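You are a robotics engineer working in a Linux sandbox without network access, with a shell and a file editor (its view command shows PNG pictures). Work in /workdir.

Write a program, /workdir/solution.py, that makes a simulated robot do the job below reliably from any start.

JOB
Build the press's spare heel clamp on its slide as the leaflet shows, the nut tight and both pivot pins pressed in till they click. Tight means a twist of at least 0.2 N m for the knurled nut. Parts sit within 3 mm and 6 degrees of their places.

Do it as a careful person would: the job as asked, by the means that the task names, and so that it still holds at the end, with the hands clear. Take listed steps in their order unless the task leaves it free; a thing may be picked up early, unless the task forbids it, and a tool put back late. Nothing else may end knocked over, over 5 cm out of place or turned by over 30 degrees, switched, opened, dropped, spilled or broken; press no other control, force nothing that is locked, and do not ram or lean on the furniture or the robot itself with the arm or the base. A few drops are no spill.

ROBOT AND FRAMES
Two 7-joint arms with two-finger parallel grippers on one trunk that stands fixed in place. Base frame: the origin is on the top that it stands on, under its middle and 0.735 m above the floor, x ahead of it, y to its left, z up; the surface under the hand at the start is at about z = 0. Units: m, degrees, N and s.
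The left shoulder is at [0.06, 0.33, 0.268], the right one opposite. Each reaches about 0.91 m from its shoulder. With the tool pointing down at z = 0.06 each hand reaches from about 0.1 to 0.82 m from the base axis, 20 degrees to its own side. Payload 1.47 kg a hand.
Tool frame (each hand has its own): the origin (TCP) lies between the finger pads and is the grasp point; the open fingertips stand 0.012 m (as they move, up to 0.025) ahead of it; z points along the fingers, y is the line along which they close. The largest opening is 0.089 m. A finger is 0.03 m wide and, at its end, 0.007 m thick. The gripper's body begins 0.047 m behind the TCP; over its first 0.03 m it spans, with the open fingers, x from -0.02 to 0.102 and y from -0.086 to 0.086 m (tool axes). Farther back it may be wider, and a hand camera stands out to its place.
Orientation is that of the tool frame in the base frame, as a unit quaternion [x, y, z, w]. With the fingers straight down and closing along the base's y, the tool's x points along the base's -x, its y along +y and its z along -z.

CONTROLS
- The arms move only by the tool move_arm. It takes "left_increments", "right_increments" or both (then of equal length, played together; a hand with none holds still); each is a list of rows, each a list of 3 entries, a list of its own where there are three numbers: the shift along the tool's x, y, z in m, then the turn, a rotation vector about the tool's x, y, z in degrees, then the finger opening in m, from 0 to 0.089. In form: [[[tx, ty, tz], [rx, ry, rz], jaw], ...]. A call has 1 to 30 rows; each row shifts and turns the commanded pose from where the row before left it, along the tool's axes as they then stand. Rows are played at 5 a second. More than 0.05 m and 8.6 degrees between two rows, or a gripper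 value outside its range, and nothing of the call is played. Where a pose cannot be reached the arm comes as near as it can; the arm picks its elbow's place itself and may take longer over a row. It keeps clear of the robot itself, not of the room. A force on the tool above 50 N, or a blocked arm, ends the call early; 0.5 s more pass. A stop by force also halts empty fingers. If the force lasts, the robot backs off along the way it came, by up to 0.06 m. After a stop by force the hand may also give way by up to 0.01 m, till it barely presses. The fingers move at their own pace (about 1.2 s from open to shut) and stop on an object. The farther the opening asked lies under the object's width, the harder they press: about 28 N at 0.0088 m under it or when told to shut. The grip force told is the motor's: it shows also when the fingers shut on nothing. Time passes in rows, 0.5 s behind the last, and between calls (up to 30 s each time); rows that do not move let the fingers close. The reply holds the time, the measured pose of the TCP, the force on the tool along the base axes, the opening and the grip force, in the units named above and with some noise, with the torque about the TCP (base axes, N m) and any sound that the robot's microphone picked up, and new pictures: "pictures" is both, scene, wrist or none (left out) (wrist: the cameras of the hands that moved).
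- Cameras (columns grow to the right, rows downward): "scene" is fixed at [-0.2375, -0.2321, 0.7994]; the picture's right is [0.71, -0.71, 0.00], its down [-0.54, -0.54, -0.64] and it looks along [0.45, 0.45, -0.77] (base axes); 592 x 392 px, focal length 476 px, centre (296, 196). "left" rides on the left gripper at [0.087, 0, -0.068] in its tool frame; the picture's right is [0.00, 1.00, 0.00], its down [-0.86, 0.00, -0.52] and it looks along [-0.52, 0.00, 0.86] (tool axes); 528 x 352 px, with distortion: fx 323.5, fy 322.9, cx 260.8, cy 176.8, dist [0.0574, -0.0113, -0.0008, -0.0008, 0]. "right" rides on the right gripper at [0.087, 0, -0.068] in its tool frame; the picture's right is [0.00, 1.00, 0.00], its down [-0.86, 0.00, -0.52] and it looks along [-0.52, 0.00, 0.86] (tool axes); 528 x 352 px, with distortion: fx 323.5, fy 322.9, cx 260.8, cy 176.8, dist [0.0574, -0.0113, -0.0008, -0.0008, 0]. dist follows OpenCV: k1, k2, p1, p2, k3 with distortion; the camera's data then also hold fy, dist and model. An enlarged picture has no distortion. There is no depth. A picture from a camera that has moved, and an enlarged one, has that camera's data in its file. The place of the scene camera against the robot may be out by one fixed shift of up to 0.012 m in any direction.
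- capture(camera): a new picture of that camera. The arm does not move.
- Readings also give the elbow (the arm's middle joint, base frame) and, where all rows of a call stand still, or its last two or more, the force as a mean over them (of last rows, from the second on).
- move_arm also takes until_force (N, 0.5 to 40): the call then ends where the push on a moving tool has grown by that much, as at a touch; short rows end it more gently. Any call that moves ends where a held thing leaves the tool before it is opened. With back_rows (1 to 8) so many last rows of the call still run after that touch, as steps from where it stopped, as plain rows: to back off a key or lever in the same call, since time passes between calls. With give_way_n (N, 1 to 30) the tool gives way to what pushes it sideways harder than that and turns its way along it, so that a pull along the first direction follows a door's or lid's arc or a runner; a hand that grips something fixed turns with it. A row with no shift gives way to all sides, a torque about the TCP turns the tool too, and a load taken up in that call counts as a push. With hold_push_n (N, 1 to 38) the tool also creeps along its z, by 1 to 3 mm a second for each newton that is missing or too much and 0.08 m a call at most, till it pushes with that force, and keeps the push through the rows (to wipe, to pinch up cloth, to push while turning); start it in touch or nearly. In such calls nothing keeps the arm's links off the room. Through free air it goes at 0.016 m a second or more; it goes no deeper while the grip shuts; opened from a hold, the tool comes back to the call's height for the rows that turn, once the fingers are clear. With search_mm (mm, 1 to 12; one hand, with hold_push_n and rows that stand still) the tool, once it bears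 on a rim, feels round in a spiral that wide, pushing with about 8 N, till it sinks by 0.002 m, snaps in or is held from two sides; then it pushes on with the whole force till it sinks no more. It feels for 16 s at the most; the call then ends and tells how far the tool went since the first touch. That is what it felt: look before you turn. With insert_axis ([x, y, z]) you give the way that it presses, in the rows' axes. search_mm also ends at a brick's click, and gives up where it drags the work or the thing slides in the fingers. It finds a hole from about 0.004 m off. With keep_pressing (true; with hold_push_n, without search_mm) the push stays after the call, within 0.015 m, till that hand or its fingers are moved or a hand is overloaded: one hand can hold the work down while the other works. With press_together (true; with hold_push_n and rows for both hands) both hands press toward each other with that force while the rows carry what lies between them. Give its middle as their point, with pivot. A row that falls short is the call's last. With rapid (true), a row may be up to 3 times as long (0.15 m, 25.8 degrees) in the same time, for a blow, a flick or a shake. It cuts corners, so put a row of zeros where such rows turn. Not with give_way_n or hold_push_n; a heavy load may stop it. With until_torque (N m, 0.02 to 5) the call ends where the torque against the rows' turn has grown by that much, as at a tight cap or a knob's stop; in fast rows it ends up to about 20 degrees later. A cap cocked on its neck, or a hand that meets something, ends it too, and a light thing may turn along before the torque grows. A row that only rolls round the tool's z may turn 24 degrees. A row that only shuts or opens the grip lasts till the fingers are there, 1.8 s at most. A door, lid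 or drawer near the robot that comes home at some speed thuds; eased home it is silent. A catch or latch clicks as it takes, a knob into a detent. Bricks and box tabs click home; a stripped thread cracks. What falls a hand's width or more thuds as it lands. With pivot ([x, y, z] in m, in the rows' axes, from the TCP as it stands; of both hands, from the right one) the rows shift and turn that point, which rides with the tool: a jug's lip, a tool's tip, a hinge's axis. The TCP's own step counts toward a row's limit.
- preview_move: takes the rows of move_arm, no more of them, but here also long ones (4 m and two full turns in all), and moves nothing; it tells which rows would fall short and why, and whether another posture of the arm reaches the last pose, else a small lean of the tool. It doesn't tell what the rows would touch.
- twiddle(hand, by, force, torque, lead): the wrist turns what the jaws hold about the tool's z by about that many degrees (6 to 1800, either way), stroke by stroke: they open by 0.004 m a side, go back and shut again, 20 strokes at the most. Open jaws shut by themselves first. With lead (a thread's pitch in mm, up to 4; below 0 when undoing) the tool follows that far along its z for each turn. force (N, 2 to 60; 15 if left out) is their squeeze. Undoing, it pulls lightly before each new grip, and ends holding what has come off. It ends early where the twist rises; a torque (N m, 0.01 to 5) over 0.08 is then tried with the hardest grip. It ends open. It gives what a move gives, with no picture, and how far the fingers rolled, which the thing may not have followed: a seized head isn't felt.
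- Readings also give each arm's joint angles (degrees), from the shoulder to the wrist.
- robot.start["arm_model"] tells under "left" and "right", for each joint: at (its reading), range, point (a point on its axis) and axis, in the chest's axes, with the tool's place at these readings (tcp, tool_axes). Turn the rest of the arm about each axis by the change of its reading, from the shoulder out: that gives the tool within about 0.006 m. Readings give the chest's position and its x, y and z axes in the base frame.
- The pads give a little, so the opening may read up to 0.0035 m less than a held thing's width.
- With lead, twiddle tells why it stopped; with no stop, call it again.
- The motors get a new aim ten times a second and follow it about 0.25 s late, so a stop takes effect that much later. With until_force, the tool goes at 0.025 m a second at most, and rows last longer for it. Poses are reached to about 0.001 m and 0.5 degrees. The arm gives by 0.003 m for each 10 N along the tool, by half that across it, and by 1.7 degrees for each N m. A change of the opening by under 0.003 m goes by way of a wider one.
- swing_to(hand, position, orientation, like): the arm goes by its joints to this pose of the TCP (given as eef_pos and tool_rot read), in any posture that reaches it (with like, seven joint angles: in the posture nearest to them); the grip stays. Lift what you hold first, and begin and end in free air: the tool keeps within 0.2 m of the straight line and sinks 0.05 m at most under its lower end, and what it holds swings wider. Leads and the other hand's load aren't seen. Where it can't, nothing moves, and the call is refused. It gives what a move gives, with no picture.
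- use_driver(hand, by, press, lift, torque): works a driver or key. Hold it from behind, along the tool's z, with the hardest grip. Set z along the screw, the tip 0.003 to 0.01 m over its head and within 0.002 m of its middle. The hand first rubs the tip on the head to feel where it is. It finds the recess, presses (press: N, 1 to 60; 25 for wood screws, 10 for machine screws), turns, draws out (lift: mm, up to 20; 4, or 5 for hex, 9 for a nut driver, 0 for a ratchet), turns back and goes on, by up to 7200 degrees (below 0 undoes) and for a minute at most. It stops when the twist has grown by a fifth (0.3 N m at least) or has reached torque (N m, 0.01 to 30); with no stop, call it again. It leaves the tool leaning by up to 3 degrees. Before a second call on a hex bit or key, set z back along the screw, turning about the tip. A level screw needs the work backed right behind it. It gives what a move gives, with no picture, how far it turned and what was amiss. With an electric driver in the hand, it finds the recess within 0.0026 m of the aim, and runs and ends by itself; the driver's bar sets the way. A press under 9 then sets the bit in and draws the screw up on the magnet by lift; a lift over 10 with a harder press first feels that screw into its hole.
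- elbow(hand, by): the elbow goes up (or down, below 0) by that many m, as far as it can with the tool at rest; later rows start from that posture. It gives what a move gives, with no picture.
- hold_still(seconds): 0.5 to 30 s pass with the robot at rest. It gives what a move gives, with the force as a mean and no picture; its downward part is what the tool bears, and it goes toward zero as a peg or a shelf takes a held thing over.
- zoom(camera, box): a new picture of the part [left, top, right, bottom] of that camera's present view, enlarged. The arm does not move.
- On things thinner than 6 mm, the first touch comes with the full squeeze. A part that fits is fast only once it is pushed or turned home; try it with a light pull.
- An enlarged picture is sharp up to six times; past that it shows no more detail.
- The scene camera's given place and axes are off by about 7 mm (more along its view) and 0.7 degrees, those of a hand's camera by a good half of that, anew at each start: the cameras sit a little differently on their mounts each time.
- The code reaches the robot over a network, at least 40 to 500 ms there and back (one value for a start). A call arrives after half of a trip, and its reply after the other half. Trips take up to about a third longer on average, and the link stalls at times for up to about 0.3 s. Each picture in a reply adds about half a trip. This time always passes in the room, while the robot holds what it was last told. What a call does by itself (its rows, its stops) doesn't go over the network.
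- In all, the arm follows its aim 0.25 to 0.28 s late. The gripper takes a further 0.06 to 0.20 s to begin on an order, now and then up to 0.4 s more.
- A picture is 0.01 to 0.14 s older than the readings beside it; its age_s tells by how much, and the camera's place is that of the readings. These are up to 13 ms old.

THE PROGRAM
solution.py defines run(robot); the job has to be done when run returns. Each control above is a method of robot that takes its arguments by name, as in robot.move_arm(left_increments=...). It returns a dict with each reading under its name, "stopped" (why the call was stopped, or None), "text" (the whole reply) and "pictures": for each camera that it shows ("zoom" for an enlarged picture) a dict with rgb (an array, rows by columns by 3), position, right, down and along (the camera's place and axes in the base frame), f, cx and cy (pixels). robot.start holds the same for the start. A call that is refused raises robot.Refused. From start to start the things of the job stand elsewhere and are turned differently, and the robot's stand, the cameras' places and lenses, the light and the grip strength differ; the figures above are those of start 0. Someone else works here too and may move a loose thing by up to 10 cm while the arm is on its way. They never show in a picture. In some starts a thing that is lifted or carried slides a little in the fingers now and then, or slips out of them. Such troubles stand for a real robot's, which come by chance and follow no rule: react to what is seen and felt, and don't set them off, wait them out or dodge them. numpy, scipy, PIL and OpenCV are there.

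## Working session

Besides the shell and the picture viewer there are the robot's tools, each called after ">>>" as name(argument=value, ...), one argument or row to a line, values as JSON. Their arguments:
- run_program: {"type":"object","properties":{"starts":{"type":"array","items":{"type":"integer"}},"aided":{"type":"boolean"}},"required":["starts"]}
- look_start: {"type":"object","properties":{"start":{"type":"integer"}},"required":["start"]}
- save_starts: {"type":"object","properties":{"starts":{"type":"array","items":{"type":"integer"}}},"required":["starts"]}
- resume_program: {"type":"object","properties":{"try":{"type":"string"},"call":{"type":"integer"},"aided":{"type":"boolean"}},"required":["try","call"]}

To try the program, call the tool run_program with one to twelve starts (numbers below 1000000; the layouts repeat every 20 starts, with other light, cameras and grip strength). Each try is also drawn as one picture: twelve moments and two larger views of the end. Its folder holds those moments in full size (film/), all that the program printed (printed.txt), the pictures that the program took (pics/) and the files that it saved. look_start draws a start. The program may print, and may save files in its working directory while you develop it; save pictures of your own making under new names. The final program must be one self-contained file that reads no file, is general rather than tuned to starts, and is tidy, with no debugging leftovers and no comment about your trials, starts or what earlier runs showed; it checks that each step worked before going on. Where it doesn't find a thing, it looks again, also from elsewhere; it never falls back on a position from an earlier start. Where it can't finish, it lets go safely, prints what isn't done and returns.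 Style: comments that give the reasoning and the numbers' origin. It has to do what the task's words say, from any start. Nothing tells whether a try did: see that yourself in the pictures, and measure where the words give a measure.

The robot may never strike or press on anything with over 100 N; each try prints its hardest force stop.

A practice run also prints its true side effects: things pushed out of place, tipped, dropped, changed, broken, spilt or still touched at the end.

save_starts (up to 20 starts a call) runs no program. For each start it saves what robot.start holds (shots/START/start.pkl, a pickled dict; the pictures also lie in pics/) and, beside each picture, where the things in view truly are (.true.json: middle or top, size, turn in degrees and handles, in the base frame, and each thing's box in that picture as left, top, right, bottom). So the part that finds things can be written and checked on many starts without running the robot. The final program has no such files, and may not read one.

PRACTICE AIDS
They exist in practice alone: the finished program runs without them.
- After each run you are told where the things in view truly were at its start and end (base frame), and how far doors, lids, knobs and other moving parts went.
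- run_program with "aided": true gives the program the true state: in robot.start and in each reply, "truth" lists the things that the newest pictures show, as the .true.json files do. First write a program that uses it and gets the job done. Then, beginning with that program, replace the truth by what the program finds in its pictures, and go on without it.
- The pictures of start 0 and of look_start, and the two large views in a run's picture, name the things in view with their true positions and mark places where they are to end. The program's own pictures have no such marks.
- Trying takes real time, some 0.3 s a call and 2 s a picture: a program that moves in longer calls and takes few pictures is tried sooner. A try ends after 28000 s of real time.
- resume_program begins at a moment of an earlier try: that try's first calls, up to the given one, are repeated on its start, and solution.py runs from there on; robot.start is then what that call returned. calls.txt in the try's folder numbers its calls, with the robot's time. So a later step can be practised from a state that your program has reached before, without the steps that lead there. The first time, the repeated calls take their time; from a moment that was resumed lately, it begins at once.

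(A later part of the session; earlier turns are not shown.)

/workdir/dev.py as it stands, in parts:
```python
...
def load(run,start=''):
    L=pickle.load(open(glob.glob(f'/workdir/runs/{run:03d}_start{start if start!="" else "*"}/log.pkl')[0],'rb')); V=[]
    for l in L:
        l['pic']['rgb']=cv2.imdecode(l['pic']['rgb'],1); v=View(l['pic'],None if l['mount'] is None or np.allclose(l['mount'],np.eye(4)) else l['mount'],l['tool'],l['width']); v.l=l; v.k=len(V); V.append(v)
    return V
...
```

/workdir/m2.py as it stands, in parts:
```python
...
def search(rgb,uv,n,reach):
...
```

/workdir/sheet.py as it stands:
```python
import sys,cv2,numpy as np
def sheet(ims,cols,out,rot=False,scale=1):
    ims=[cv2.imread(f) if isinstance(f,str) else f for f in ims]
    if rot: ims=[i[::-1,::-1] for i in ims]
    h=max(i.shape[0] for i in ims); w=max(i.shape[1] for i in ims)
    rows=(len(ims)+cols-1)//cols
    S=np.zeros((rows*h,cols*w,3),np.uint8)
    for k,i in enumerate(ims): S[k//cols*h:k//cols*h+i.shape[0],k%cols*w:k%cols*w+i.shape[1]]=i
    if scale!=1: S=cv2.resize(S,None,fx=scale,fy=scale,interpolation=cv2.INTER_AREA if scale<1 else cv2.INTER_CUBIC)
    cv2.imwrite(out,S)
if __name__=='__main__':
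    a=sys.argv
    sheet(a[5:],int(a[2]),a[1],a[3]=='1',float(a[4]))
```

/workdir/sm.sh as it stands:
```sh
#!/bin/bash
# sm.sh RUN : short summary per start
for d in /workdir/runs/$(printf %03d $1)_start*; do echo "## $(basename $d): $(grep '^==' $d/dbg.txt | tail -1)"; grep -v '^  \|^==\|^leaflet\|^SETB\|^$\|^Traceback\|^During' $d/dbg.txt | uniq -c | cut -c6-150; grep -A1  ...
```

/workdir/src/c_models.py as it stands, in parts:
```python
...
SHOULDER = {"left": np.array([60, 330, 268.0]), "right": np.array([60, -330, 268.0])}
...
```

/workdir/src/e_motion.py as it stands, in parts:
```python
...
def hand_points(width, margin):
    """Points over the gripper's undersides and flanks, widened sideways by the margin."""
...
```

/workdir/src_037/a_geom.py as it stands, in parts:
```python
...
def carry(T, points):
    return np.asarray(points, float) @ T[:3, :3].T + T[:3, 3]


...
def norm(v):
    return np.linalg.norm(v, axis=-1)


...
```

>>> run_program(
  starts=[129,131,132,134,135,136,137,138,139,140,100,109],
)

```text
start 129: the program ran to its end; ended at 761 s after 379 calls; force stops 0; side effects: none; picture: runs/040_start129/film.png
truly, at the start (base frame, m): height ring middle [0.275, -0.062, 0.006], turned 180.0 degrees; last pin middle [0.108, -0.104, 0.038], turned -156.0 degrees; heel band middle [0.297, 0.437, 0.018], turned -96.0 degrees; clamp arm middle [0.124, 0.223, 0.014], turned -75.0 degrees; clamp arm middle [0.315, 0.331, 0.014], turned -77.0 degrees; tie bar middle [0.38, -0.065, 0.005], turned -99.0 degrees; knurled nut middle [0.277, -0.125, 0.009], turned 162.0 degrees; pivot pin middle [0.087, -0.057, 0.024], turned -156.0 degrees; pivot pin middle [0.129, -0.152, 0.024], turned -156.0 degrees; heel clamp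 leaflet middle [0.56, -0.006, 0.133], turned -79.0 degrees; cedar heel block middle [0.292, -0.256, 0.025], turned 4.0 degrees; pin block middle [0.108, -0.104, 0.014], turned -66.0 degrees
truly, at the end (base frame, m): height ring middle [0.221, 0.085, 0.024], turned 179.0 degrees; last pin middle [0.22, 0.085, 0.04], turned -162.0 degrees; heel band middle [0.243, 0.084, 0.036], turned -90.0 degrees; clamp arm middle [0.259, 0.147, 0.032], turned -90.0 degrees; clamp arm middle [0.259, 0.022, 0.032], turned -90.0 degrees; tie bar middle [0.329, 0.084, 0.035], turned -90.0 degrees; knurled nut middle [0.291, 0.085, 0.037], turned 115.0 degrees; pivot pin middle [0.24, 0.017, 0.026], turned -9.0 degrees; pivot pin middle [0.24, 0.153, 0.026], turned 99.0 degrees; shoe tree leaflet middle [0.519, -0.47, 0.133], turned -90.0 degrees; cedar toe block middle [0.298, -0.549, 0.026], turned -168.0 degrees; cedar side wing middle [0.194, -0.572, 0.024], turned -43.0 degrees; brass tube middle [0.214, -0.39, 0.018], turned 180.0 degrees; tube rest middle [0.195, -0.39, 0.009], turned -90.0 degrees; brass tube middle [0.174, -0.39, 0.018], turned 180.0 degrees; cedar heel block middle [0.292, -0.256, 0.025], turned 4.0 degrees

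start 131: the program ran to its end; ended at 954 s after 421 calls; force stops 0; side effects: none; picture: runs/040_start131/film.png
truly, at the start (base frame, m): height ring middle [0.212, -0.537, 0.006], turned 163.0 degrees; last pin middle [0.125, -0.495, 0.038], turned -158.0 degrees; clamp arm middle [0.308, -0.144, 0.014], turned -88.0 degrees; tie bar middle [0.361, -0.574, 0.005], turned -114.0 degrees; knurled nut middle [0.267, -0.572, 0.009], turned 162.0 degrees; pivot pin middle [0.106, -0.447, 0.024], turned -158.0 degrees; pivot pin middle [0.145, -0.543, 0.024], turned -158.0 degrees; brass tube middle [0.174, -0.84, 0.018], turned 180.0 degrees; brass tube middle [0.214, -0.84, 0.018], turned 180.0 degrees; tube rest middle [0.195, -0.84, 0.009], turned -90.0 degrees; cedar heel block middle [0.292, -0.706, 0.025], turned 4.0 degrees; pin block middle [0.125, -0.495, 0.014], turned -68.0 degrees; heel clamp leaflet middle [0.552, -0.257, 0.133], turned -76.0 degrees; cedar side wing middle [0.194, -1.022, 0.024], turned -43.0 degrees; cedar toe block middle [0.298, -0.999, 0.026], turned -168.0 degrees
truly, at the end (base frame, m): height ring middle [0.22, -0.366, 0.024], turned 178.0 degrees; last pin middle [0.22, -0.365, 0.04], turned -107.0 degrees; heel band middle [0.242, -0.365, 0.036], turned -91.0 degrees; clamp arm middle [0.258, -0.302, 0.032], turned -90.0 degrees; clamp arm middle [0.258, -0.428, 0.032], turned -90.0 degrees; tie bar middle [0.328, -0.365, 0.035], turned -90.0 degrees; knurled nut middle [0.291, -0.365, 0.037], turned -156.0 degrees; pivot pin middle [0.24, -0.297, 0.026], turned -19.0 degrees; pivot pin middle [0.24, -0.433, 0.026], turned -153.0 degrees; brass tube middle [0.174, -0.84, 0.018], turned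 180.0 degrees; tube rest middle [0.195, -0.84, 0.009], turned -90.0 degrees; brass tube middle [0.214, -0.84, 0.018], turned 180.0 degrees; pin block middle [0.126, -0.496, 0.014], turned -69.0 degrees; cedar heel block middle [0.292, -0.706, 0.025], turned 4.0 degrees

start 132: the program ran to its end; ended at 639 s after 304 calls; force stops 0; side effects: none; picture: runs/040_start132/film.png
truly, at the start (base frame, m): height ring middle [0.26, -0.015, 0.006], turned 165.0 degrees; last pin middle [0.108, -0.001, 0.038], turned -159.0 degrees; heel band middle [0.337, 0.481, 0.018], turned -95.0 degrees; clamp arm middle [0.253, 0.316, 0.014], turned -102.0 degrees; clamp arm middle [0.233, 0.391, 0.014], turned -92.0 degrees; tie bar middle [0.334, -0.072, 0.005], turned -78.0 degrees; knurled nut middle [0.236, -0.083, 0.009], turned 159.0 degrees; pivot pin middle [0.127, -0.049, 0.024], turned -159.0 degrees; heel clamp leaflet middle [0.521, 0.193, 0.133], turned -98.0 degrees; pin block middle [0.108, -0.001, 0.014], turned -69.0 degrees
truly, at the end (base frame, m): height ring middle [0.22, 0.135, 0.024], turned 173.0 degrees; last pin middle [0.22, 0.135, 0.04], turned -164.0 degrees; heel band middle [0.243, 0.135, 0.036], turned -90.0 degrees; clamp arm middle [0.258, 0.197, 0.032], turned -91.0 degrees; clamp arm middle [0.258, 0.072, 0.032], turned -90.0 degrees; tie bar middle [0.329, 0.134, 0.035], turned -90.0 degrees; knurled nut middle [0.291, 0.135, 0.037], turned -159.0 degrees; pivot pin middle [0.24, 0.067, 0.026], turned -135.0 degrees; pivot pin middle [0.24, 0.203, 0.026], turned -173.0 degrees; heel clamp leaflet middle [0.521, 0.193, 0.133], turned -98.0 degrees; shoe tree leaflet middle [0.519, -0.42, 0.133], turned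 -90.0 degrees; cedar toe block middle [0.298, -0.499, 0.026], turned -168.0 degrees; cedar side wing middle [0.194, -0.522, 0.024], turned -43.0 degrees; brass tube middle [0.214, -0.34, 0.018], turned 180.0 degrees; tube rest middle [0.195, -0.34, 0.009], turned -90.0 degrees; brass tube middle [0.174, -0.34, 0.018], turned 180.0 degrees

start 134: the program ran to its end; ended at 677 s after 347 calls; force stops 0; side effects: none; picture: runs/040_start134/film.png
truly, at the start (base frame, m): height ring middle [0.221, -0.422, 0.006], turned -178.0 degrees; last pin middle [0.14, -0.467, 0.038], turned 160.0 degrees; heel band middle [0.235, 0.078, 0.018], turned -85.0 degrees; clamp arm middle [0.158, -0.112, 0.014], turned -87.0 degrees; clamp arm middle [0.346, -0.072, 0.014], turned -87.0 degrees; tie bar middle [0.328, -0.474, 0.005], turned -97.0 degrees; knurled nut middle [0.247, -0.501, 0.009], turned 162.0 degrees; pivot pin middle [0.157, -0.418, 0.024], turned 160.0 degrees; pivot pin middle [0.122, -0.516, 0.024], turned 160.0 degrees; brass tube middle [0.174, -0.74, 0.018], turned 180.0 degrees; brass tube middle [0.214, -0.74, 0.018], turned 180.0 degrees; tube rest middle [0.195, -0.74, 0.009], turned -90.0 degrees; cedar side wing middle [0.194, -0.922, 0.024], turned -43.0 degrees; cedar heel block middle [0.292, -0.606, 0.025], turned 4.0 degrees; cedar toe block middle [0.298, -0.899, 0.026], turned -168.0 degrees; pin block middle [0.14, -0.467, 0.014], turned -110.0 degrees
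truly, at the end (base frame, m): height ring middle [0.219, -0.265, 0.024], turned -139.0 degrees; last pin middle [0.219, -0.265, 0.04], turned -160.0 degrees; heel band middle [0.243, -0.265, 0.036], turned -90.0 degrees; clamp arm middle [0.258, -0.202, 0.032], turned -90.0 degrees; clamp arm middle [0.258, -0.328, 0.032], turned -90.0 degrees; tie bar middle [0.328, -0.264, 0.035], turned -90.0 degrees; knurled nut middle [0.291, -0.265, 0.037], turned -167.0 degrees; pivot pin middle [0.24, -0.197, 0.026], turned -110.0 degrees; pivot pin middle [0.24, -0.333, 0.026], turned -172.0 degrees; brass tube middle [0.174, -0.74, 0.018], turned 180.0 degrees; tube rest middle [0.195, -0.74, 0.009], turned -90.0 degrees; brass tube middle [0.214, -0.74, 0.018], turned 180.0 degrees; cedar side wing middle [0.194, -0.922, 0.024], turned -43.0 degrees

start 135: the program ran to its end; ended at 681 s after 309 calls; force stops 0; side effects: none; picture: runs/040_start135/film.png
truly, at the start (base frame, m): height ring middle [0.421, -0.337, 0.006], turned -157.0 degrees; last pin middle [0.389, -0.443, 0.038], turned -118.0 degrees; heel band middle [0.161, 0.037, 0.018], turned -43.0 degrees; clamp arm middle [0.245, -0.054, 0.014], turned -54.0 degrees; clamp arm middle [0.082, -0.163, 0.014], turned -31.0 degrees; tie bar middle [0.485, -0.302, 0.005], turned -39.0 degrees; knurled nut middle [0.522, -0.268, 0.009], turned -137.0 degrees; pivot pin middle [0.344, -0.419, 0.024], turned -118.0 degrees; pivot pin middle [0.435, -0.468, 0.024], turned -118.0 degrees; heel clamp leaflet middle [0.517, 0.022, 0.133], turned -31.0 degrees; pin block middle [0.389, -0.443, 0.014], turned -28.0 degrees; cedar heel block middle [0.564, -0.434, 0.025], turned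 49.0 degrees; brass tube middle [0.576, -0.612, 0.018], turned -135.0 degrees; brass tube middle [0.604, -0.584, 0.018], turned -135.0 degrees; tube rest middle [0.591, -0.597, 0.009], turned -45.0 degrees
truly, at the end (base frame, m): height ring middle [0.272, -0.244, 0.024], turned -164.0 degrees; last pin middle [0.272, -0.244, 0.04], turned -116.0 degrees; heel band middle [0.289, -0.228, 0.036], turned -45.0 degrees; clamp arm middle [0.255, -0.172, 0.032], turned -45.0 degrees; clamp arm middle [0.344, -0.261, 0.032], turned -45.0 degrees; tie bar middle [0.348, -0.168, 0.035], turned -46.0 degrees; knurled nut middle [0.322, -0.194, 0.037], turned -152.0 degrees; pivot pin middle [0.238, -0.182, 0.026], turned -28.0 degrees; pivot pin middle [0.335, -0.278, 0.026], turned -126.0 degrees; heel clamp leaflet middle [0.517, 0.022, 0.133], turned -31.0 degrees

start 136: the program ran to its end; ended at 665 s after 321 calls; force stops 0; side effects: none; picture: runs/040_start136/film.png
truly, at the start (base frame, m): height ring middle [0.272, -0.038, 0.006], turned 155.0 degrees; last pin middle [0.174, -0.082, 0.038], turned 171.0 degrees; heel band middle [0.179, 0.491, 0.018], turned -94.0 degrees; clamp arm middle [0.264, 0.29, 0.014], turned -96.0 degrees; clamp arm middle [0.226, 0.39, 0.014], turned -100.0 degrees; tie bar middle [0.389, -0.064, 0.005], turned -105.0 degrees; knurled nut middle [0.244, -0.117, 0.009], turned 151.0 degrees; pivot pin middle [0.182, -0.031, 0.024], turned 171.0 degrees; pivot pin middle [0.166, -0.133, 0.024], turned 171.0 degrees; heel clamp leaflet middle [0.571, 0.099, 0.133], turned -98.0 degrees; cedar heel block middle [0.292, -0.206, 0.025], turned 4.0 degrees
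truly, at the end (base frame, m): height ring middle [0.22, 0.135, 0.024], turned 158.0 degrees; last pin middle [0.22, 0.135, 0.04], turned -179.0 degrees; heel band middle [0.242, 0.135, 0.036], turned -90.0 degrees; clamp arm middle [0.259, 0.198, 0.032], turned -90.0 degrees; clamp arm middle [0.258, 0.073, 0.032], turned -90.0 degrees; tie bar middle [0.328, 0.136, 0.035], turned -90.0 degrees; knurled nut middle [0.291, 0.135, 0.037], turned 180.0 degrees; pivot pin middle [0.24, 0.203, 0.026], turned 153.0 degrees; pivot pin middle [0.24, 0.067, 0.026], turned -171.0 degrees; shoe tree leaflet middle [0.519, -0.42, 0.133], turned -90.0 degrees; heel clamp leaflet middle [0.571, 0.099, 0.133], turned -98.0 degrees; cedar toe block middle [0.298, -0.499, 0.026], turned -168.0 degrees; cedar side wing middle [0.194, -0.522, 0.024], turned -43.0 degrees; brass tube middle [0.214, -0.34, 0.018], turned 180.0 degrees; tube rest middle [0.195, -0.34, 0.009], turned -90.0 degrees; brass tube middle [0.174, -0.34, 0.018], turned 180.0 degrees

start 137: the program ran to its end; ended at 592 s after 301 calls; force stops 0; side effects: none; picture: runs/040_start137/film.png
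truly, at the start (base frame, m): height ring middle [0.267, -0.515, 0.006], turned 179.0 degrees; last pin middle [0.155, -0.596, 0.038], turned 151.0 degrees; heel band middle [0.15, -0.015, 0.018], turned -87.0 degrees; clamp arm middle [0.157, -0.216, 0.014], turned -96.0 degrees; clamp arm middle [0.142, -0.13, 0.014], turned -101.0 degrees; tie bar middle [0.319, -0.561, 0.005], turned -92.0 degrees; knurled nut middle [0.259, -0.583, 0.009], turned -160.0 degrees; pivot pin middle [0.181, -0.551, 0.024], turned 151.0 degrees; pivot pin middle [0.13, -0.642, 0.024], turned 151.0 degrees; brass tube middle [0.174, -0.84, 0.018], turned 180.0 degrees; pin block middle [0.155, -0.596, 0.014], turned -119.0 degrees; brass tube middle [0.214, -0.84, 0.018], turned 180.0 degrees; tube rest middle [0.195, -0.84, 0.009], turned -90.0 degrees; cedar heel block middle [0.292, -0.706, 0.025], turned 4.0 degrees; cedar side wing middle [0.194, -1.022, 0.024], turned -43.0 degrees
truly, at the end (base frame, m): height ring middle [0.219, -0.365, 0.024], turned -160.0 degrees; last pin middle [0.219, -0.365, 0.04], turned -151.0 degrees; heel band middle [0.242, -0.365, 0.036], turned -90.0 degrees; clamp arm middle [0.259, -0.302, 0.032], turned -90.0 degrees; clamp arm middle [0.258, -0.427, 0.032], turned -90.0 degrees; tie bar middle [0.328, -0.363, 0.035], turned -91.0 degrees; knurled nut middle [0.291, -0.365, 0.037], turned -137.0 degrees; pivot pin middle [0.24, -0.297, 0.026], turned -118.0 degrees; pivot pin middle [0.24, -0.433, 0.026], turned 163.0 degrees; brass tube middle [0.174, -0.84, 0.018], turned 180.0 degrees; pin block middle [0.155, -0.596, 0.014], turned -119.0 degrees; tube rest middle [0.195, -0.84, 0.009], turned -90.0 degrees; brass tube middle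 [0.214, -0.84, 0.018], turned 180.0 degrees; cedar heel block middle [0.292, -0.706, 0.025], turned 4.0 degrees

start 138: the program ran to its end; ended at 648 s after 323 calls; force stops 0; side effects: none; picture: runs/040_start138/film.png
truly, at the start (base frame, m): height ring middle [0.225, -0.027, 0.006], turned -180.0 degrees; last pin middle [0.113, 0.049, 0.038], turned -154.0 degrees; heel band middle [0.325, 0.487, 0.018], turned -102.0 degrees; clamp arm middle [0.296, 0.313, 0.014], turned -88.0 degrees; clamp arm middle [0.214, 0.386, 0.014], turned -92.0 degrees; tie bar middle [0.317, -0.073, 0.005], turned -95.0 degrees; knurled nut middle [0.141, -0.072, 0.009], turned 161.0 degrees; pivot pin middle [0.09, 0.096, 0.024], turned -154.0 degrees; pivot pin middle [0.136, 0.002, 0.024], turned -154.0 degrees; heel clamp leaflet middle [0.536, 0.213, 0.133], turned -85.0 degrees; cedar heel block middle [0.292, -0.206, 0.025], turned 4.0 degrees; pin block middle [0.113, 0.049, 0.014], turned -64.0 degrees
truly, at the end (base frame, m): height ring middle [0.221, 0.135, 0.024], turned -173.0 degrees; last pin middle [0.22, 0.135, 0.04], turned -122.0 degrees; heel band middle [0.243, 0.135, 0.036], turned -90.0 degrees; clamp arm middle [0.259, 0.197, 0.032], turned -90.0 degrees; clamp arm middle [0.259, 0.072, 0.032], turned -90.0 degrees; tie bar middle [0.329, 0.135, 0.035], turned -90.0 degrees; knurled nut middle [0.291, 0.135, 0.037], turned -159.0 degrees; pivot pin middle [0.24, 0.203, 0.026], turned -162.0 degrees; pivot pin middle [0.24, 0.067, 0.026], turned 166.0 degrees; heel clamp leaflet middle [0.536, 0.213, 0.133], turned -85.0 degrees; shoe tree leaflet middle [0.519, -0.42, 0.133], turned -90.0 degrees; cedar toe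 block middle [0.298, -0.499, 0.026], turned -168.0 degrees; cedar side wing middle [0.194, -0.522, 0.024], turned -43.0 degrees; brass tube middle [0.214, -0.34, 0.018], turned 180.0 degrees; tube rest middle [0.195, -0.34, 0.009], turned -90.0 degrees; brass tube middle [0.174, -0.34, 0.018], turned 180.0 degrees

start 139: the program ran to its end; ended at 709 s after 333 calls; force stops 0; side effects: none; picture: runs/040_start139/film.png
truly, at the start (base frame, m): height ring middle [0.405, -0.271, 0.006], turned -135.0 degrees; last pin middle [0.406, -0.378, 0.038], turned -130.0 degrees; heel band middle [0.066, 0.161, 0.018], turned -58.0 degrees; clamp arm middle [0.141, -0.103, 0.014], turned -37.0 degrees; clamp arm middle [0.17, 0.035, 0.014], turned -40.0 degrees; tie bar middle [0.496, -0.252, 0.005], turned -48.0 degrees; knurled nut middle [0.458, -0.338, 0.009], turned -156.0 degrees; pivot pin middle [0.366, -0.344, 0.024], turned -130.0 degrees; pivot pin middle [0.445, -0.412, 0.024], turned -130.0 degrees; pin block middle [0.406, -0.378, 0.014], turned -40.0 degrees; heel clamp leaflet middle [0.57, -0.01, 0.133], turned -60.0 degrees; brass tube middle [0.576, -0.541, 0.018], turned -135.0 degrees; cedar heel block middle [0.564, -0.363, 0.025], turned 49.0 degrees; brass tube middle [0.604, -0.513, 0.018], turned -135.0 degrees; tube rest middle [0.591, -0.527, 0.009], turned -45.0 degrees; cedar side wing middle [0.718, -0.656, 0.024], turned 2.0 degrees
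truly, at the end (base frame, m): height ring middle [0.272, -0.173, 0.024], turned -136.0 degrees; last pin middle [0.272, -0.173, 0.04], turned -126.0 degrees; heel band middle [0.288, -0.158, 0.036], turned -44.0 degrees; clamp arm middle [0.255, -0.102, 0.032], turned -45.0 degrees; clamp arm middle [0.344, -0.191, 0.032], turned -45.0 degrees; tie bar middle [0.348, -0.098, 0.035], turned -45.0 degrees; knurled nut middle [0.322, -0.123, 0.037], turned -147.0 degrees; pivot pin middle [0.238, -0.111, 0.026], turned -41.0 degrees; pivot pin middle [0.335, -0.207, 0.026], turned -137.0 degrees; heel clamp leaflet middle [0.57, -0.01, 0.133], turned -60.0 degrees

start 140: the program ran to its end; ended at 639 s after 329 calls; force stops 0; side effects: none; picture: runs/040_start140/film.png
truly, at the start (base frame, m): height ring middle [0.233, -0.069, 0.006], turned 167.0 degrees; last pin middle [0.103, -0.1, 0.038], turned -165.0 degrees; heel band middle [0.219, 0.454, 0.018], turned -105.0 degrees; clamp arm middle [0.28, 0.231, 0.014], turned -98.0 degrees; clamp arm middle [0.273, 0.337, 0.014], turned -88.0 degrees; tie bar middle [0.315, -0.106, 0.005], turned -86.0 degrees; knurled nut middle [0.265, -0.141, 0.009], turned -143.0 degrees; pivot pin middle [0.089, -0.049, 0.024], turned -165.0 degrees; pivot pin middle [0.116, -0.15, 0.024], turned -165.0 degrees; heel clamp leaflet middle [0.537, 0.017, 0.133], turned -105.0 degrees; cedar heel block middle [0.292, -0.256, 0.025], turned 4.0 degrees
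truly, at the end (base frame, m): height ring middle [0.22, 0.085, 0.024], turned 166.0 degrees; last pin middle [0.22, 0.085, 0.04], turned -169.0 degrees; heel band middle [0.244, 0.085, 0.036], turned -90.0 degrees; clamp arm middle [0.259, 0.148, 0.032], turned -89.0 degrees; clamp arm middle [0.259, 0.022, 0.032], turned -90.0 degrees; tie bar middle [0.328, 0.085, 0.035], turned -90.0 degrees; knurled nut middle [0.291, 0.085, 0.037], turned 159.0 degrees; pivot pin middle [0.24, 0.017, 0.026], turned 168.0 degrees; pivot pin middle [0.24, 0.153, 0.026], turned 92.0 degrees; shoe tree leaflet middle [0.519, -0.47, 0.133], turned -90.0 degrees; cedar toe block middle [0.299, -0.549, 0.026], turned -168.0 degrees; cedar side wing middle [0.194, -0.571, 0.024], turned -43.0 degrees; brass tube middle [0.214, -0.39, 0.018], turned 180.0 degrees; tube rest middle [0.195, -0.39, 0.009], turned -90.0 degrees; brass tube middle [0.174, -0.39, 0.018], turned 180.0 degrees; cedar heel block middle [0.292, -0.256, 0.025], turned 4.0 degrees

start 100: the program ran to its end; ended at 678 s after 322 calls; force stops 0; side effects: none; picture: runs/040_start100/film.png
truly, at the start (base frame, m): height ring middle [0.233, -0.069, 0.006], turned 167.0 degrees; last pin middle [0.102, -0.1, 0.038], turned -165.0 degrees; heel band middle [0.219, 0.454, 0.018], turned -105.0 degrees; clamp arm middle [0.28, 0.231, 0.014], turned -98.0 degrees; clamp arm middle [0.273, 0.337, 0.014], turned -88.0 degrees; tie bar middle [0.315, -0.106, 0.005], turned -86.0 degrees; knurled nut middle [0.265, -0.142, 0.009], turned -143.0 degrees; pivot pin middle [0.089, -0.049, 0.024], turned -165.0 degrees; pivot pin middle [0.116, -0.15, 0.024], turned -165.0 degrees; heel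 clamp leaflet middle [0.537, 0.016, 0.133], turned -105.0 degrees; cedar heel block middle [0.292, -0.256, 0.025], turned 4.0 degrees
truly, at the end (base frame, m): height ring middle [0.221, 0.085, 0.024], turned 165.0 degrees; last pin middle [0.22, 0.085, 0.04], turned -167.0 degrees; heel band middle [0.242, 0.085, 0.036], turned -90.0 degrees; clamp arm middle [0.259, 0.147, 0.032], turned -91.0 degrees; clamp arm middle [0.258, 0.022, 0.032], turned -91.0 degrees; tie bar middle [0.328, 0.084, 0.035], turned -90.0 degrees; knurled nut middle [0.291, 0.085, 0.037], turned -139.0 degrees; pivot pin middle [0.24, 0.153, 0.026], turned 167.0 degrees; pivot pin middle [0.24, 0.017, 0.026], turned -148.0 degrees; shoe tree leaflet middle [0.519, -0.47, 0.133], turned -90.0 degrees; cedar toe block middle [0.298, -0.549, 0.026], turned -168.0 degrees; cedar side wing middle [0.194, -0.572, 0.024], turned -43.0 degrees; brass tube middle [0.214, -0.39, 0.018], turned 180.0 degrees; tube rest middle [0.195, -0.39, 0.009], turned -90.0 degrees; brass tube middle [0.174, -0.39, 0.018], turned 180.0 degrees; cedar heel block middle [0.292, -0.256, 0.025], turned 4.0 degrees

start 109: the program ran to its end; ended at 883 s after 475 calls; force stops 0; side effects: none; picture: runs/040_start109/film.png
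truly, at the start (base frame, m): height ring middle [0.275, -0.062, 0.006], turned 180.0 degrees; last pin middle [0.108, -0.104, 0.038], turned -156.0 degrees; heel band middle [0.297, 0.437, 0.018], turned -96.0 degrees; clamp arm middle [0.124, 0.223, 0.014], turned -75.0 degrees; clamp arm middle [0.315, 0.331, 0.014], turned -77.0 degrees; tie bar middle [0.38, -0.065, 0.005], turned -99.0 degrees; knurled nut middle [0.277, -0.125, 0.009], turned 162.0 degrees; pivot pin middle [0.087, -0.057, 0.024], turned -156.0 degrees; pivot pin middle [0.129, -0.152, 0.024], turned -156.0 degrees; heel clamp leaflet middle [0.56, -0.006, 0.133], turned -79.0 degrees
truly, at the end (base frame, m): height ring middle [0.221, 0.086, 0.024], turned -166.0 degrees; last pin middle [0.22, 0.085, 0.04], turned -155.0 degrees; heel band middle [0.242, 0.084, 0.036], turned -90.0 degrees; clamp arm middle [0.259, 0.148, 0.032], turned -89.0 degrees; clamp arm middle [0.258, 0.023, 0.032], turned -89.0 degrees; tie bar middle [0.328, 0.086, 0.035], turned -90.0 degrees; knurled nut middle [0.291, 0.085, 0.037], turned 180.0 degrees; pivot pin middle [0.24, 0.017, 0.026], turned -23.0 degrees; pivot pin middle [0.24, 0.153, 0.026], turned 106.0 degrees; shoe tree leaflet middle [0.519, -0.47, 0.133], turned -90.0 degrees; cedar toe block middle [0.298, -0.549, 0.026], turned -168.0 degrees; cedar side wing middle [0.194, -0.572, 0.024], turned -43.0 degrees; brass tube middle [0.214, -0.39, 0.018], turned 180.0 degrees; tube rest middle [0.195, -0.39, 0.009], turned -90.0 degrees; brass tube middle [0.174, -0.39, 0.018], turned 180.0 degrees; cedar heel block middle [0.292, -0.256, 0.025], turned 4.0 degrees
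```

```bash
cd /workdir && ./sm.sh 40
```

```text
## 040_start100: == end 662.4
 1 The heel clamp is built.
## 040_start109: == end 869.8
 1 height ring: it slipped out of the fingers
 1 red arm: it lay awkwardly and had to be moved first
 1 The heel clamp is built.
## 040_start129: == end 744.9
 1 red arm: it lay awkwardly and had to be moved first
 1 green arm: it slipped out of the fingers
 1 The heel clamp is built.
## 040_start131: == end 935.5
 1 last pin: it slipped out of the fingers
 1 knurled nut: the fingers did not shut on it
 1 The heel clamp is built.
## 040_start132: == end 626.4
 1 The heel clamp is built.
## 040_start134: == end 662.2
 1 tie bar: it lay awkwardly and had to be moved first
 1 The heel clamp is built.
## 040_start135: == end 666.5
 1 height ring: the right hand did not get to its goal 
 1 The heel clamp is built.
## 040_start136: == end 654.4
 1 The heel clamp is built.
## 040_start137: == end 580.0
 1 The heel clamp is built.
## 040_start138: == end 636.9
 1 The heel clamp is built.
## 040_start139: == end 691.6
 1 heel band: the fingers did not get down to it
 1 The heel clamp is built.
## 040_start140: == end 626.4
 1 The heel clamp is built.
```

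```bash
cd /workdir && cp -r src src_040; sed -n '/== height ring/,/== last/p' runs/040_start135/dbg.txt | grep -v STATE | cut -c1-200; grep -B6 -A3 -m1 "set_down" runs/040_start135/trace.txt | cut -c1-260; echo; sed -n '/== heel band/,/== knur/p' runs/040_start139/dbg.txt | grep -v STATE | cut -c1-200 | head -12;  grep "<pick" runs/040_start139/trace.txt | sed -n '7,11p' | cut -c1-260; sed -n '/== tie bar/,/== end/p' runs/040_start134/dbg.txt | grep -v STATE | cut -c1-200 | head -8; head -1 runs/040_start134/dbg.txt
cat > forces.py <<'EOF'
import glob,re,sys,numpy as np
for r in sys.argv[1:]:
  for d in sorted(glob.glob(f'runs/{int(r):03d}_start*')):
    for l in open(d+'/trace.txt'):
        m=re.search(r'F\[(.*?)\]',l)
        if m and np.linalg.norm(eval(m[1]))>13 and 'press' not in l: print(d[5:],l[:175].strip())
EOF
python3 forces.py 37 39 40 | grep -v "holds_twist\|<tighten" | head -40
```

```text
== height ring 37.2
  choose right 0.87 0.87 True [array([ -1., 362.,  27.,   0.,   0.,   0.]), array([ 23., 230.,  45.,   7.,   0.,   0.])]
  cal right (272.4,-243.6,0.0,45.0) [-2.3  2.1  0. ] [ 0.4  0.4 -0.1]
  choose right 0.87 0.87 True [array([ -1., 362.,  27.,   0.,   0.,   0.]), array([ 22., 229.,  45.,  -7.,   0.,   0.])]
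  sight 8 height ring 0.98 (421.8,-336.1,0.0,-1.7)
  grip 71.7 35.5 24.0 miss [ 0.9 -0.   0.5] [-0.5 -0.3  0.3]
  held 9 0.98 [ 0.3 -0.5 -0.5] [-0.1 -0.3  0.5] 35.5
  down [ 0.1 -0.1  8.1] [ 0.7 -0.4 -0.2]
  search [ 0.7  0.1 -0.9] [12.9 -6.8  8.6] h: [-0.0006, -0.0001, -0.001]
height ring: the right hand did not get to its goal 
SETBACK 101.8 [ 273.7 -244.1   42.9]
  examine 10 height ring 0.98 (272.4,-243.6,18.0,45.0) (271.9,-243.6,18.4,41.4)
== last pin 112.6

== heel band 121.8
  choose right 5.36 4.25 True [array([ 87., 481.,  45.,   5.,   1., -10.]), array([ 34., 305.,  63.,  71.,   9.,  -3.])]
  sight 14 heel band 0.91 (107.3,186.0,0.0,31.6)
heel band: the fingers did not get down to it
SETBACK 135.5 [104.5 184.6   0. ]
  cands 15 [(0.92, '(147.0,249.5,2.3,32.1)'), (0.79, '(146.6,249.5,38.4,-73.3,tilt179)'), (0.46, '(156.3,216.8,36.6,-100.2,tilt180)')]
  examine 16 heel band 0.93 (147.0,249.5,2.3,32.1) (150.3,250.5,-0.6,32.3)
  choose left 4.8 4.8 True [array([-58., 138.,  46., -30.,  10.,  17.]), array([-63., 555.,  64., -12.,   4.,  20.])]
  sight 23 heel band 0.89 (150.6,250.3,0.0,32.3)
  grip 189.9 15.2 28.1 miss [-0.1 -0.  -0.6] [ 0.4  0.  -0.7]
  held 24 0.95 [0.4 0.  0.3] [-0.8 -0.6 -1.1] 15.2
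  down [-0.3 -0.5 -0.7] [-0.9  0.6  1.3]
74 t130.3 r play<line<pick  p[ 89.7 145.7  80. ] F[0.0, 0.9, 0.0] M[0.01, 0.0, 0.0] w28.0 q[ 76  10  10 136  -2  25  -4] 
75 t132.7 r play<line<pick {'until_force': 6} p[ 89.  149.7  59.1] F[-0.1, -0.7, 0.6] M[0.03, 0.03, -0.01] w28.0 q[ 81  13   5 135  -1  21  -5] stopped in row 8 (right hand): the force on the tool changed by as much as was asked
76 t133.7 r play<grip<pick  p[ 88.9 149.6  59. ] F[0.3, -0.1, 0.0] M[0.03, 0.03, -0.02] w28.0 q[ 81  13   5 135  -1  21  -5] 
77 t135.5 r play<line<pick  p[ 90.  138.8 114.3] F[0.2, 0.5, -0.2] M[0.0, 0.01, 0.0] w28.0 q[ 80   4   6 136   1  30  -7] 
110 t185.8 l play<line<pick  p[133.2 201.3  79.6] F[-0.4, 1.1, -0.3] M[-0.01, -0.01, -0.03] w28.3 q[ 89 -40 -24 173 -22  66  -2] 
== tie bar 577.0
  slide 47 0.96 (-0.0,-0.7,-0.2,0.0)
  check 48 red arm 0.97 (-0.1,0.4,-0.1,0.3)
  check 49 green arm 0.97 (-0.2,-0.3,-0.1,-0.0)
  stopover (288.7,-472.5,0.0,83.2) True
  choose right 10.78 10.78 True [array([ -28.,  304.,   35., -159.,    0.,    0.]), array([ -32.,  269.,   35., -155.,    0.,    0.])]
  sight 50 tie bar 0.88 (327.0,-473.3,0.0,83.3)
  grip 604.7 30.2 0.2 miss [ 0.8 -1.  -0.4] [-0.5 -0.6 -0.2]
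leaflet 0.87 (488.3,-352.0,-1.2,-8.5,tilt4)
037_start77 247 t654.3 r play<grip<look_at  p[ 111.6 -176.4  229.2] F[12.8, 13.3, -1.3] M[-0.68, 0.6, -0.58] w86.4 q[ 35 -76  48 155  16  95  91]
037_start87 319 t652.6 l play<insert<_insert2 {'hold_push_n': 10, 'search_mm': 3} p[326.9 364.9  57.3] F[-11.5, 13.1, 9.1] M[0.25, 0.18, 0.49] w20.0 q[ -5 -18  -4 167   0  32  36] the lef
037_start96 197 t469.6 l play<try_travel<bring  p[286.7  63.3  82. ] F[21.7, 1.3, 9.3] M[0.15, -0.39, -0.23] w23.9 q[ 14   1  29 142  17  51  35]
037_start96 198 t470.4 l play<grip<set_down  p[286.7  63.3  81.9] F[22.7, 1.0, 9.1] M[0.15, -0.35, -0.25] w23.9 q[ 14   1  29 142  17  51  35]
040_start135 49 t97.9 r play<insert<_insert2 {'hold_push_n': 10, 'search_mm': 3} p[ 273.7 -244.1   42.9] F[12.9, -6.8, 8.6] M[-0.02, -0.16, 0.06] w34.7 q[ 22 -25   0 177  -1  27  22] the r
```

```bash
cd /workdir && cat > t7.py <<'EOF'
from dev import *
import re
rows=[]
for d in sorted(glob.glob('runs/03[3-9]_start*')+glob.glob('runs/04*_start*')):
    try: L=pickle.load(open(d+'/log.pkl','rb'))
    except Exception: continue
    for l in L:
        P=carry(l['tool'],hand_points(round(float(l['width'])),0)); P=P[(P[:,2]>150)&(P[:,2]<340)]
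        if len(P): rows.append((round(norm(P[:,:2]-SHOULDER[l['side']][:2]).min()),d[5:],l['t'],l['who'][-1]))
    for l in open(d+'/trace.txt'):
        m=re.search(r'F\[(.*?)\]',l)
        if m and ('try_travel' in l or 'look_at' in l or 'elbow' in l or 'unwind' in l) and (norm(np.array(eval(m[1]))[:2])>4 or eval(m[1])[2]>4): print(d[5:],l[:185].strip())
print(len(rows),sorted(rows)[:25])
EOF
python3 t7.py
```

```text
033_start57 84 t127.1 r raise_elbow<choose<plan {'by': np.float64(0.0164)} p[ 259.3 -380.8  132.9] F[1.7, 4.6, 0.7] M[-0.3, 0.1, 0.01] w20.3 q[  1 -56 -18 173 -17  62 -61]
037_start77 247 t654.3 r play<grip<look_at  p[ 111.6 -176.4  229.2] F[12.8, 13.3, -1.3] M[-0.68, 0.6, -0.58] w86.4 q[ 35 -76  48 155  16  95  91]
037_start96 197 t469.6 l play<try_travel<bring  p[286.7  63.3  82. ] F[21.7, 1.3, 9.3] M[0.15, -0.39, -0.23] w23.9 q[ 14   1  29 142  17  51  35]
039_start127 77 t112.6 l play<try_travel<bring  p[371.1 311.7  99.2] F[-0.4, -0.7, 4.1] M[0.09, 0.22, 0.02] w14.0 q[ 19 -18 -16 159  -8  40  25]
4780 [(26, '033_start54', 42.8, 'look_at'), (26, '034_start54', 44.2, 'look_at'), (26, '035_start54', 42.9, 'look_at'), (43, '037_start78', 577.0, 'look_at'), (53, '037_start78', 557.3, 'look_at'), (56, '037_start78', 582.2, 'look_at'), (57, '037_start78', 580.0, 'look_at'), (58, '040_start134', 53.3, 'look_at'), (59, '037_start78', 560.1, 'look_at'), (59, '040_start134', 46.5, 'look_at'), (60, '037_start78', 472.2, 'look_at'), (60, '037_start78', 498.0, 'look_at'), (60, '037_start78', 500.6, 'look_at'), (62, '034_start54', 50.9, 'look_at'), (62, '035_start54', 49.6, 'look_at'), (63, '033_start54', 49.3, 'look_at'), (64, '036_start74', 42.4, 'look_at'), (64, '037_start78', 533.1, 'look_at'), (66, '037_start78', 475.2, 'look_at'), (66, '037_start78', 530.1,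 'look_at'), (69, '033_start57', 435.4, 'look_at'), (72, '033_start53', 40.3, 'look_at'), (73, '036_start68', 42.6, 'look_at'), (74, '035_start48', 52.6, 'look_at'), (74, '037_start96', 450.8, 'look_at')]
```

```bash
cd /workdir && grep -n "def look_at" -A70 src/g_job.py | head -150
```

```text
127:    def look_at(self, point, distance, hands=None, slant=10, twist=None, aside=0, span=None):
128-        """Points a hand camera at the point, about `slant` off the vertical, and returns the hand and its picture.
129-
130-        With `span`, the picture is enlarged to show just that much all round the point."""
131-        for further, strict in itertools.product((0, 100), (True, False)):
132-            choices = (self.camera_poses(hand, point, distance + further, slant, twist, aside)
133-                       for hand in hands or self.hands)
134-            for _, hand, T in cheapest_first(itertools.chain(*choices))[:30]:
135-                self.take_turn(hand)
136-                if self.try_travel(hand, T, strict):
137-                    if hand.width < 80:
138-                        hand.grip(89)  # takes the fingers out of the picture's middle
139-                    return hand, hand.look(span and point + span * ALL_ROUND)
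140-        raise Setback("no camera can get to see that spot")
141-
142-    # -- finding the fixed things
143-
144-    def find_slide(self):
145-        """The scene camera suggests places; a hand camera, kept above the leaflet's height, makes sure."""
146-        for hand in self.hands:
147-            hand.rise(max(0, HIGH - hand.T[2, 3]), 40)
148-            hand.unwind()
149-            self.raise_elbow(hand)
150-        lies = turned(flat())
151-        scene = View(self.robot.start["pictures"]["scene"])
152-        spots = [carry(T, (33, 0, 18)) for _, T in find(SLIDE, "slate", lies, scene)]
153-        spots += [np.array([300.0, y, 18]) for y in (100, -350, 250, -120, -600)]
154-        seen = []
155-        for spot in spots:
156-            if any(norm(spot - old) < 100 for old in seen) or not 120 < spot[0] < 600:
157-                continue
158-            seen.append(spot)
159-            with contextlib.suppress(Setback):
160-                for _ in range(2):
161-                    _, view = self.look_at(spot, 440, slant=0)
162-                    found = find(SLIDE, "slate", lies, view)
163-                    if not found:
164-                        break
165-                    score, T = found[0]
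166-                    if score > 0.62:
167-                        self.set_slide(T)
168-                        return [view, scene]
169-                    spot = carry(T, (33, 0, 18))
170-        raise Setback("the slide was not found")
171-
172-    def set_slide(self, T):
173-        self.slide = resting(T, flat())
174-        self.bench.things.update(slide=(SLIDE, self.slide), wall=(WALLS, self.slide))
175-
176-    def find_leaflet(self, view):
177-        """Places the leaflet by its dark pictures of the finished clamp (43 up, 76 ahead, 101 aside) and its lines."""
178-        dark = cv2.morphologyEx(view.mask("black").astype(np.uint8), cv2.MORPH_CLOSE, np.ones((5, 5)))
179-        dark = cv2.morphologyEx(dark, cv2.MORPH_OPEN, np.ones((7, 7)))
180-        red, green, found = view.mask("red"), view.mask("green"), [(0, None)]
181-        for contour in cv2.findContours(dark, cv2.RETR_EXTERNAL, cv2.CHAIN_APPROX_SIMPLE)[0]:
182-            inside = cv2.fillConvexPoly(np.zeros_like(dark), cv2.convexHull(contour), 1) > 0
183-            centre = view.on_level(np.argwhere(inside).mean(0)[::-1], 43)
184-            area = inside.sum() / view.scale(centre) ** 2
185-            if 700 < area < 8000 and min(red[inside].mean(), green[inside].mean()) > 0.01:
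186-                for aside, yaw in itertools.product((-101, 101), range(-30, 31, 6)):
187-                    T = flat(*centre[:2], 0, yaw_of(self.slide) + yaw) @ flat(76, aside)
188-                    T = fit(LEAFLET_GRID, T, [view], (12, 9, 6, 4, 3, 2), (50, 50, 5, 1, 1, 30))
189-                    found.append((support(LEAFLET_GRID, T, view, pixels=1.8), T))
190-        score, T = max(found, key=lambda entry: entry[0])
191-        print('leaflet', round(score, 2), T is not None and xyy(T))  #D
192-        if score > 0.6:
193-            self.bench.things["leaflet"] = (LEAFLET, T @ flat(-10) @ LEAFLET_UPRIGHT)  # 10 nearer, to be safe
194-        return score > 0.6
195-
196-    def calibrate(self, hand):
197-        """Finds how the camera really sits on the hand, and where the slide is, from five views round it.
```

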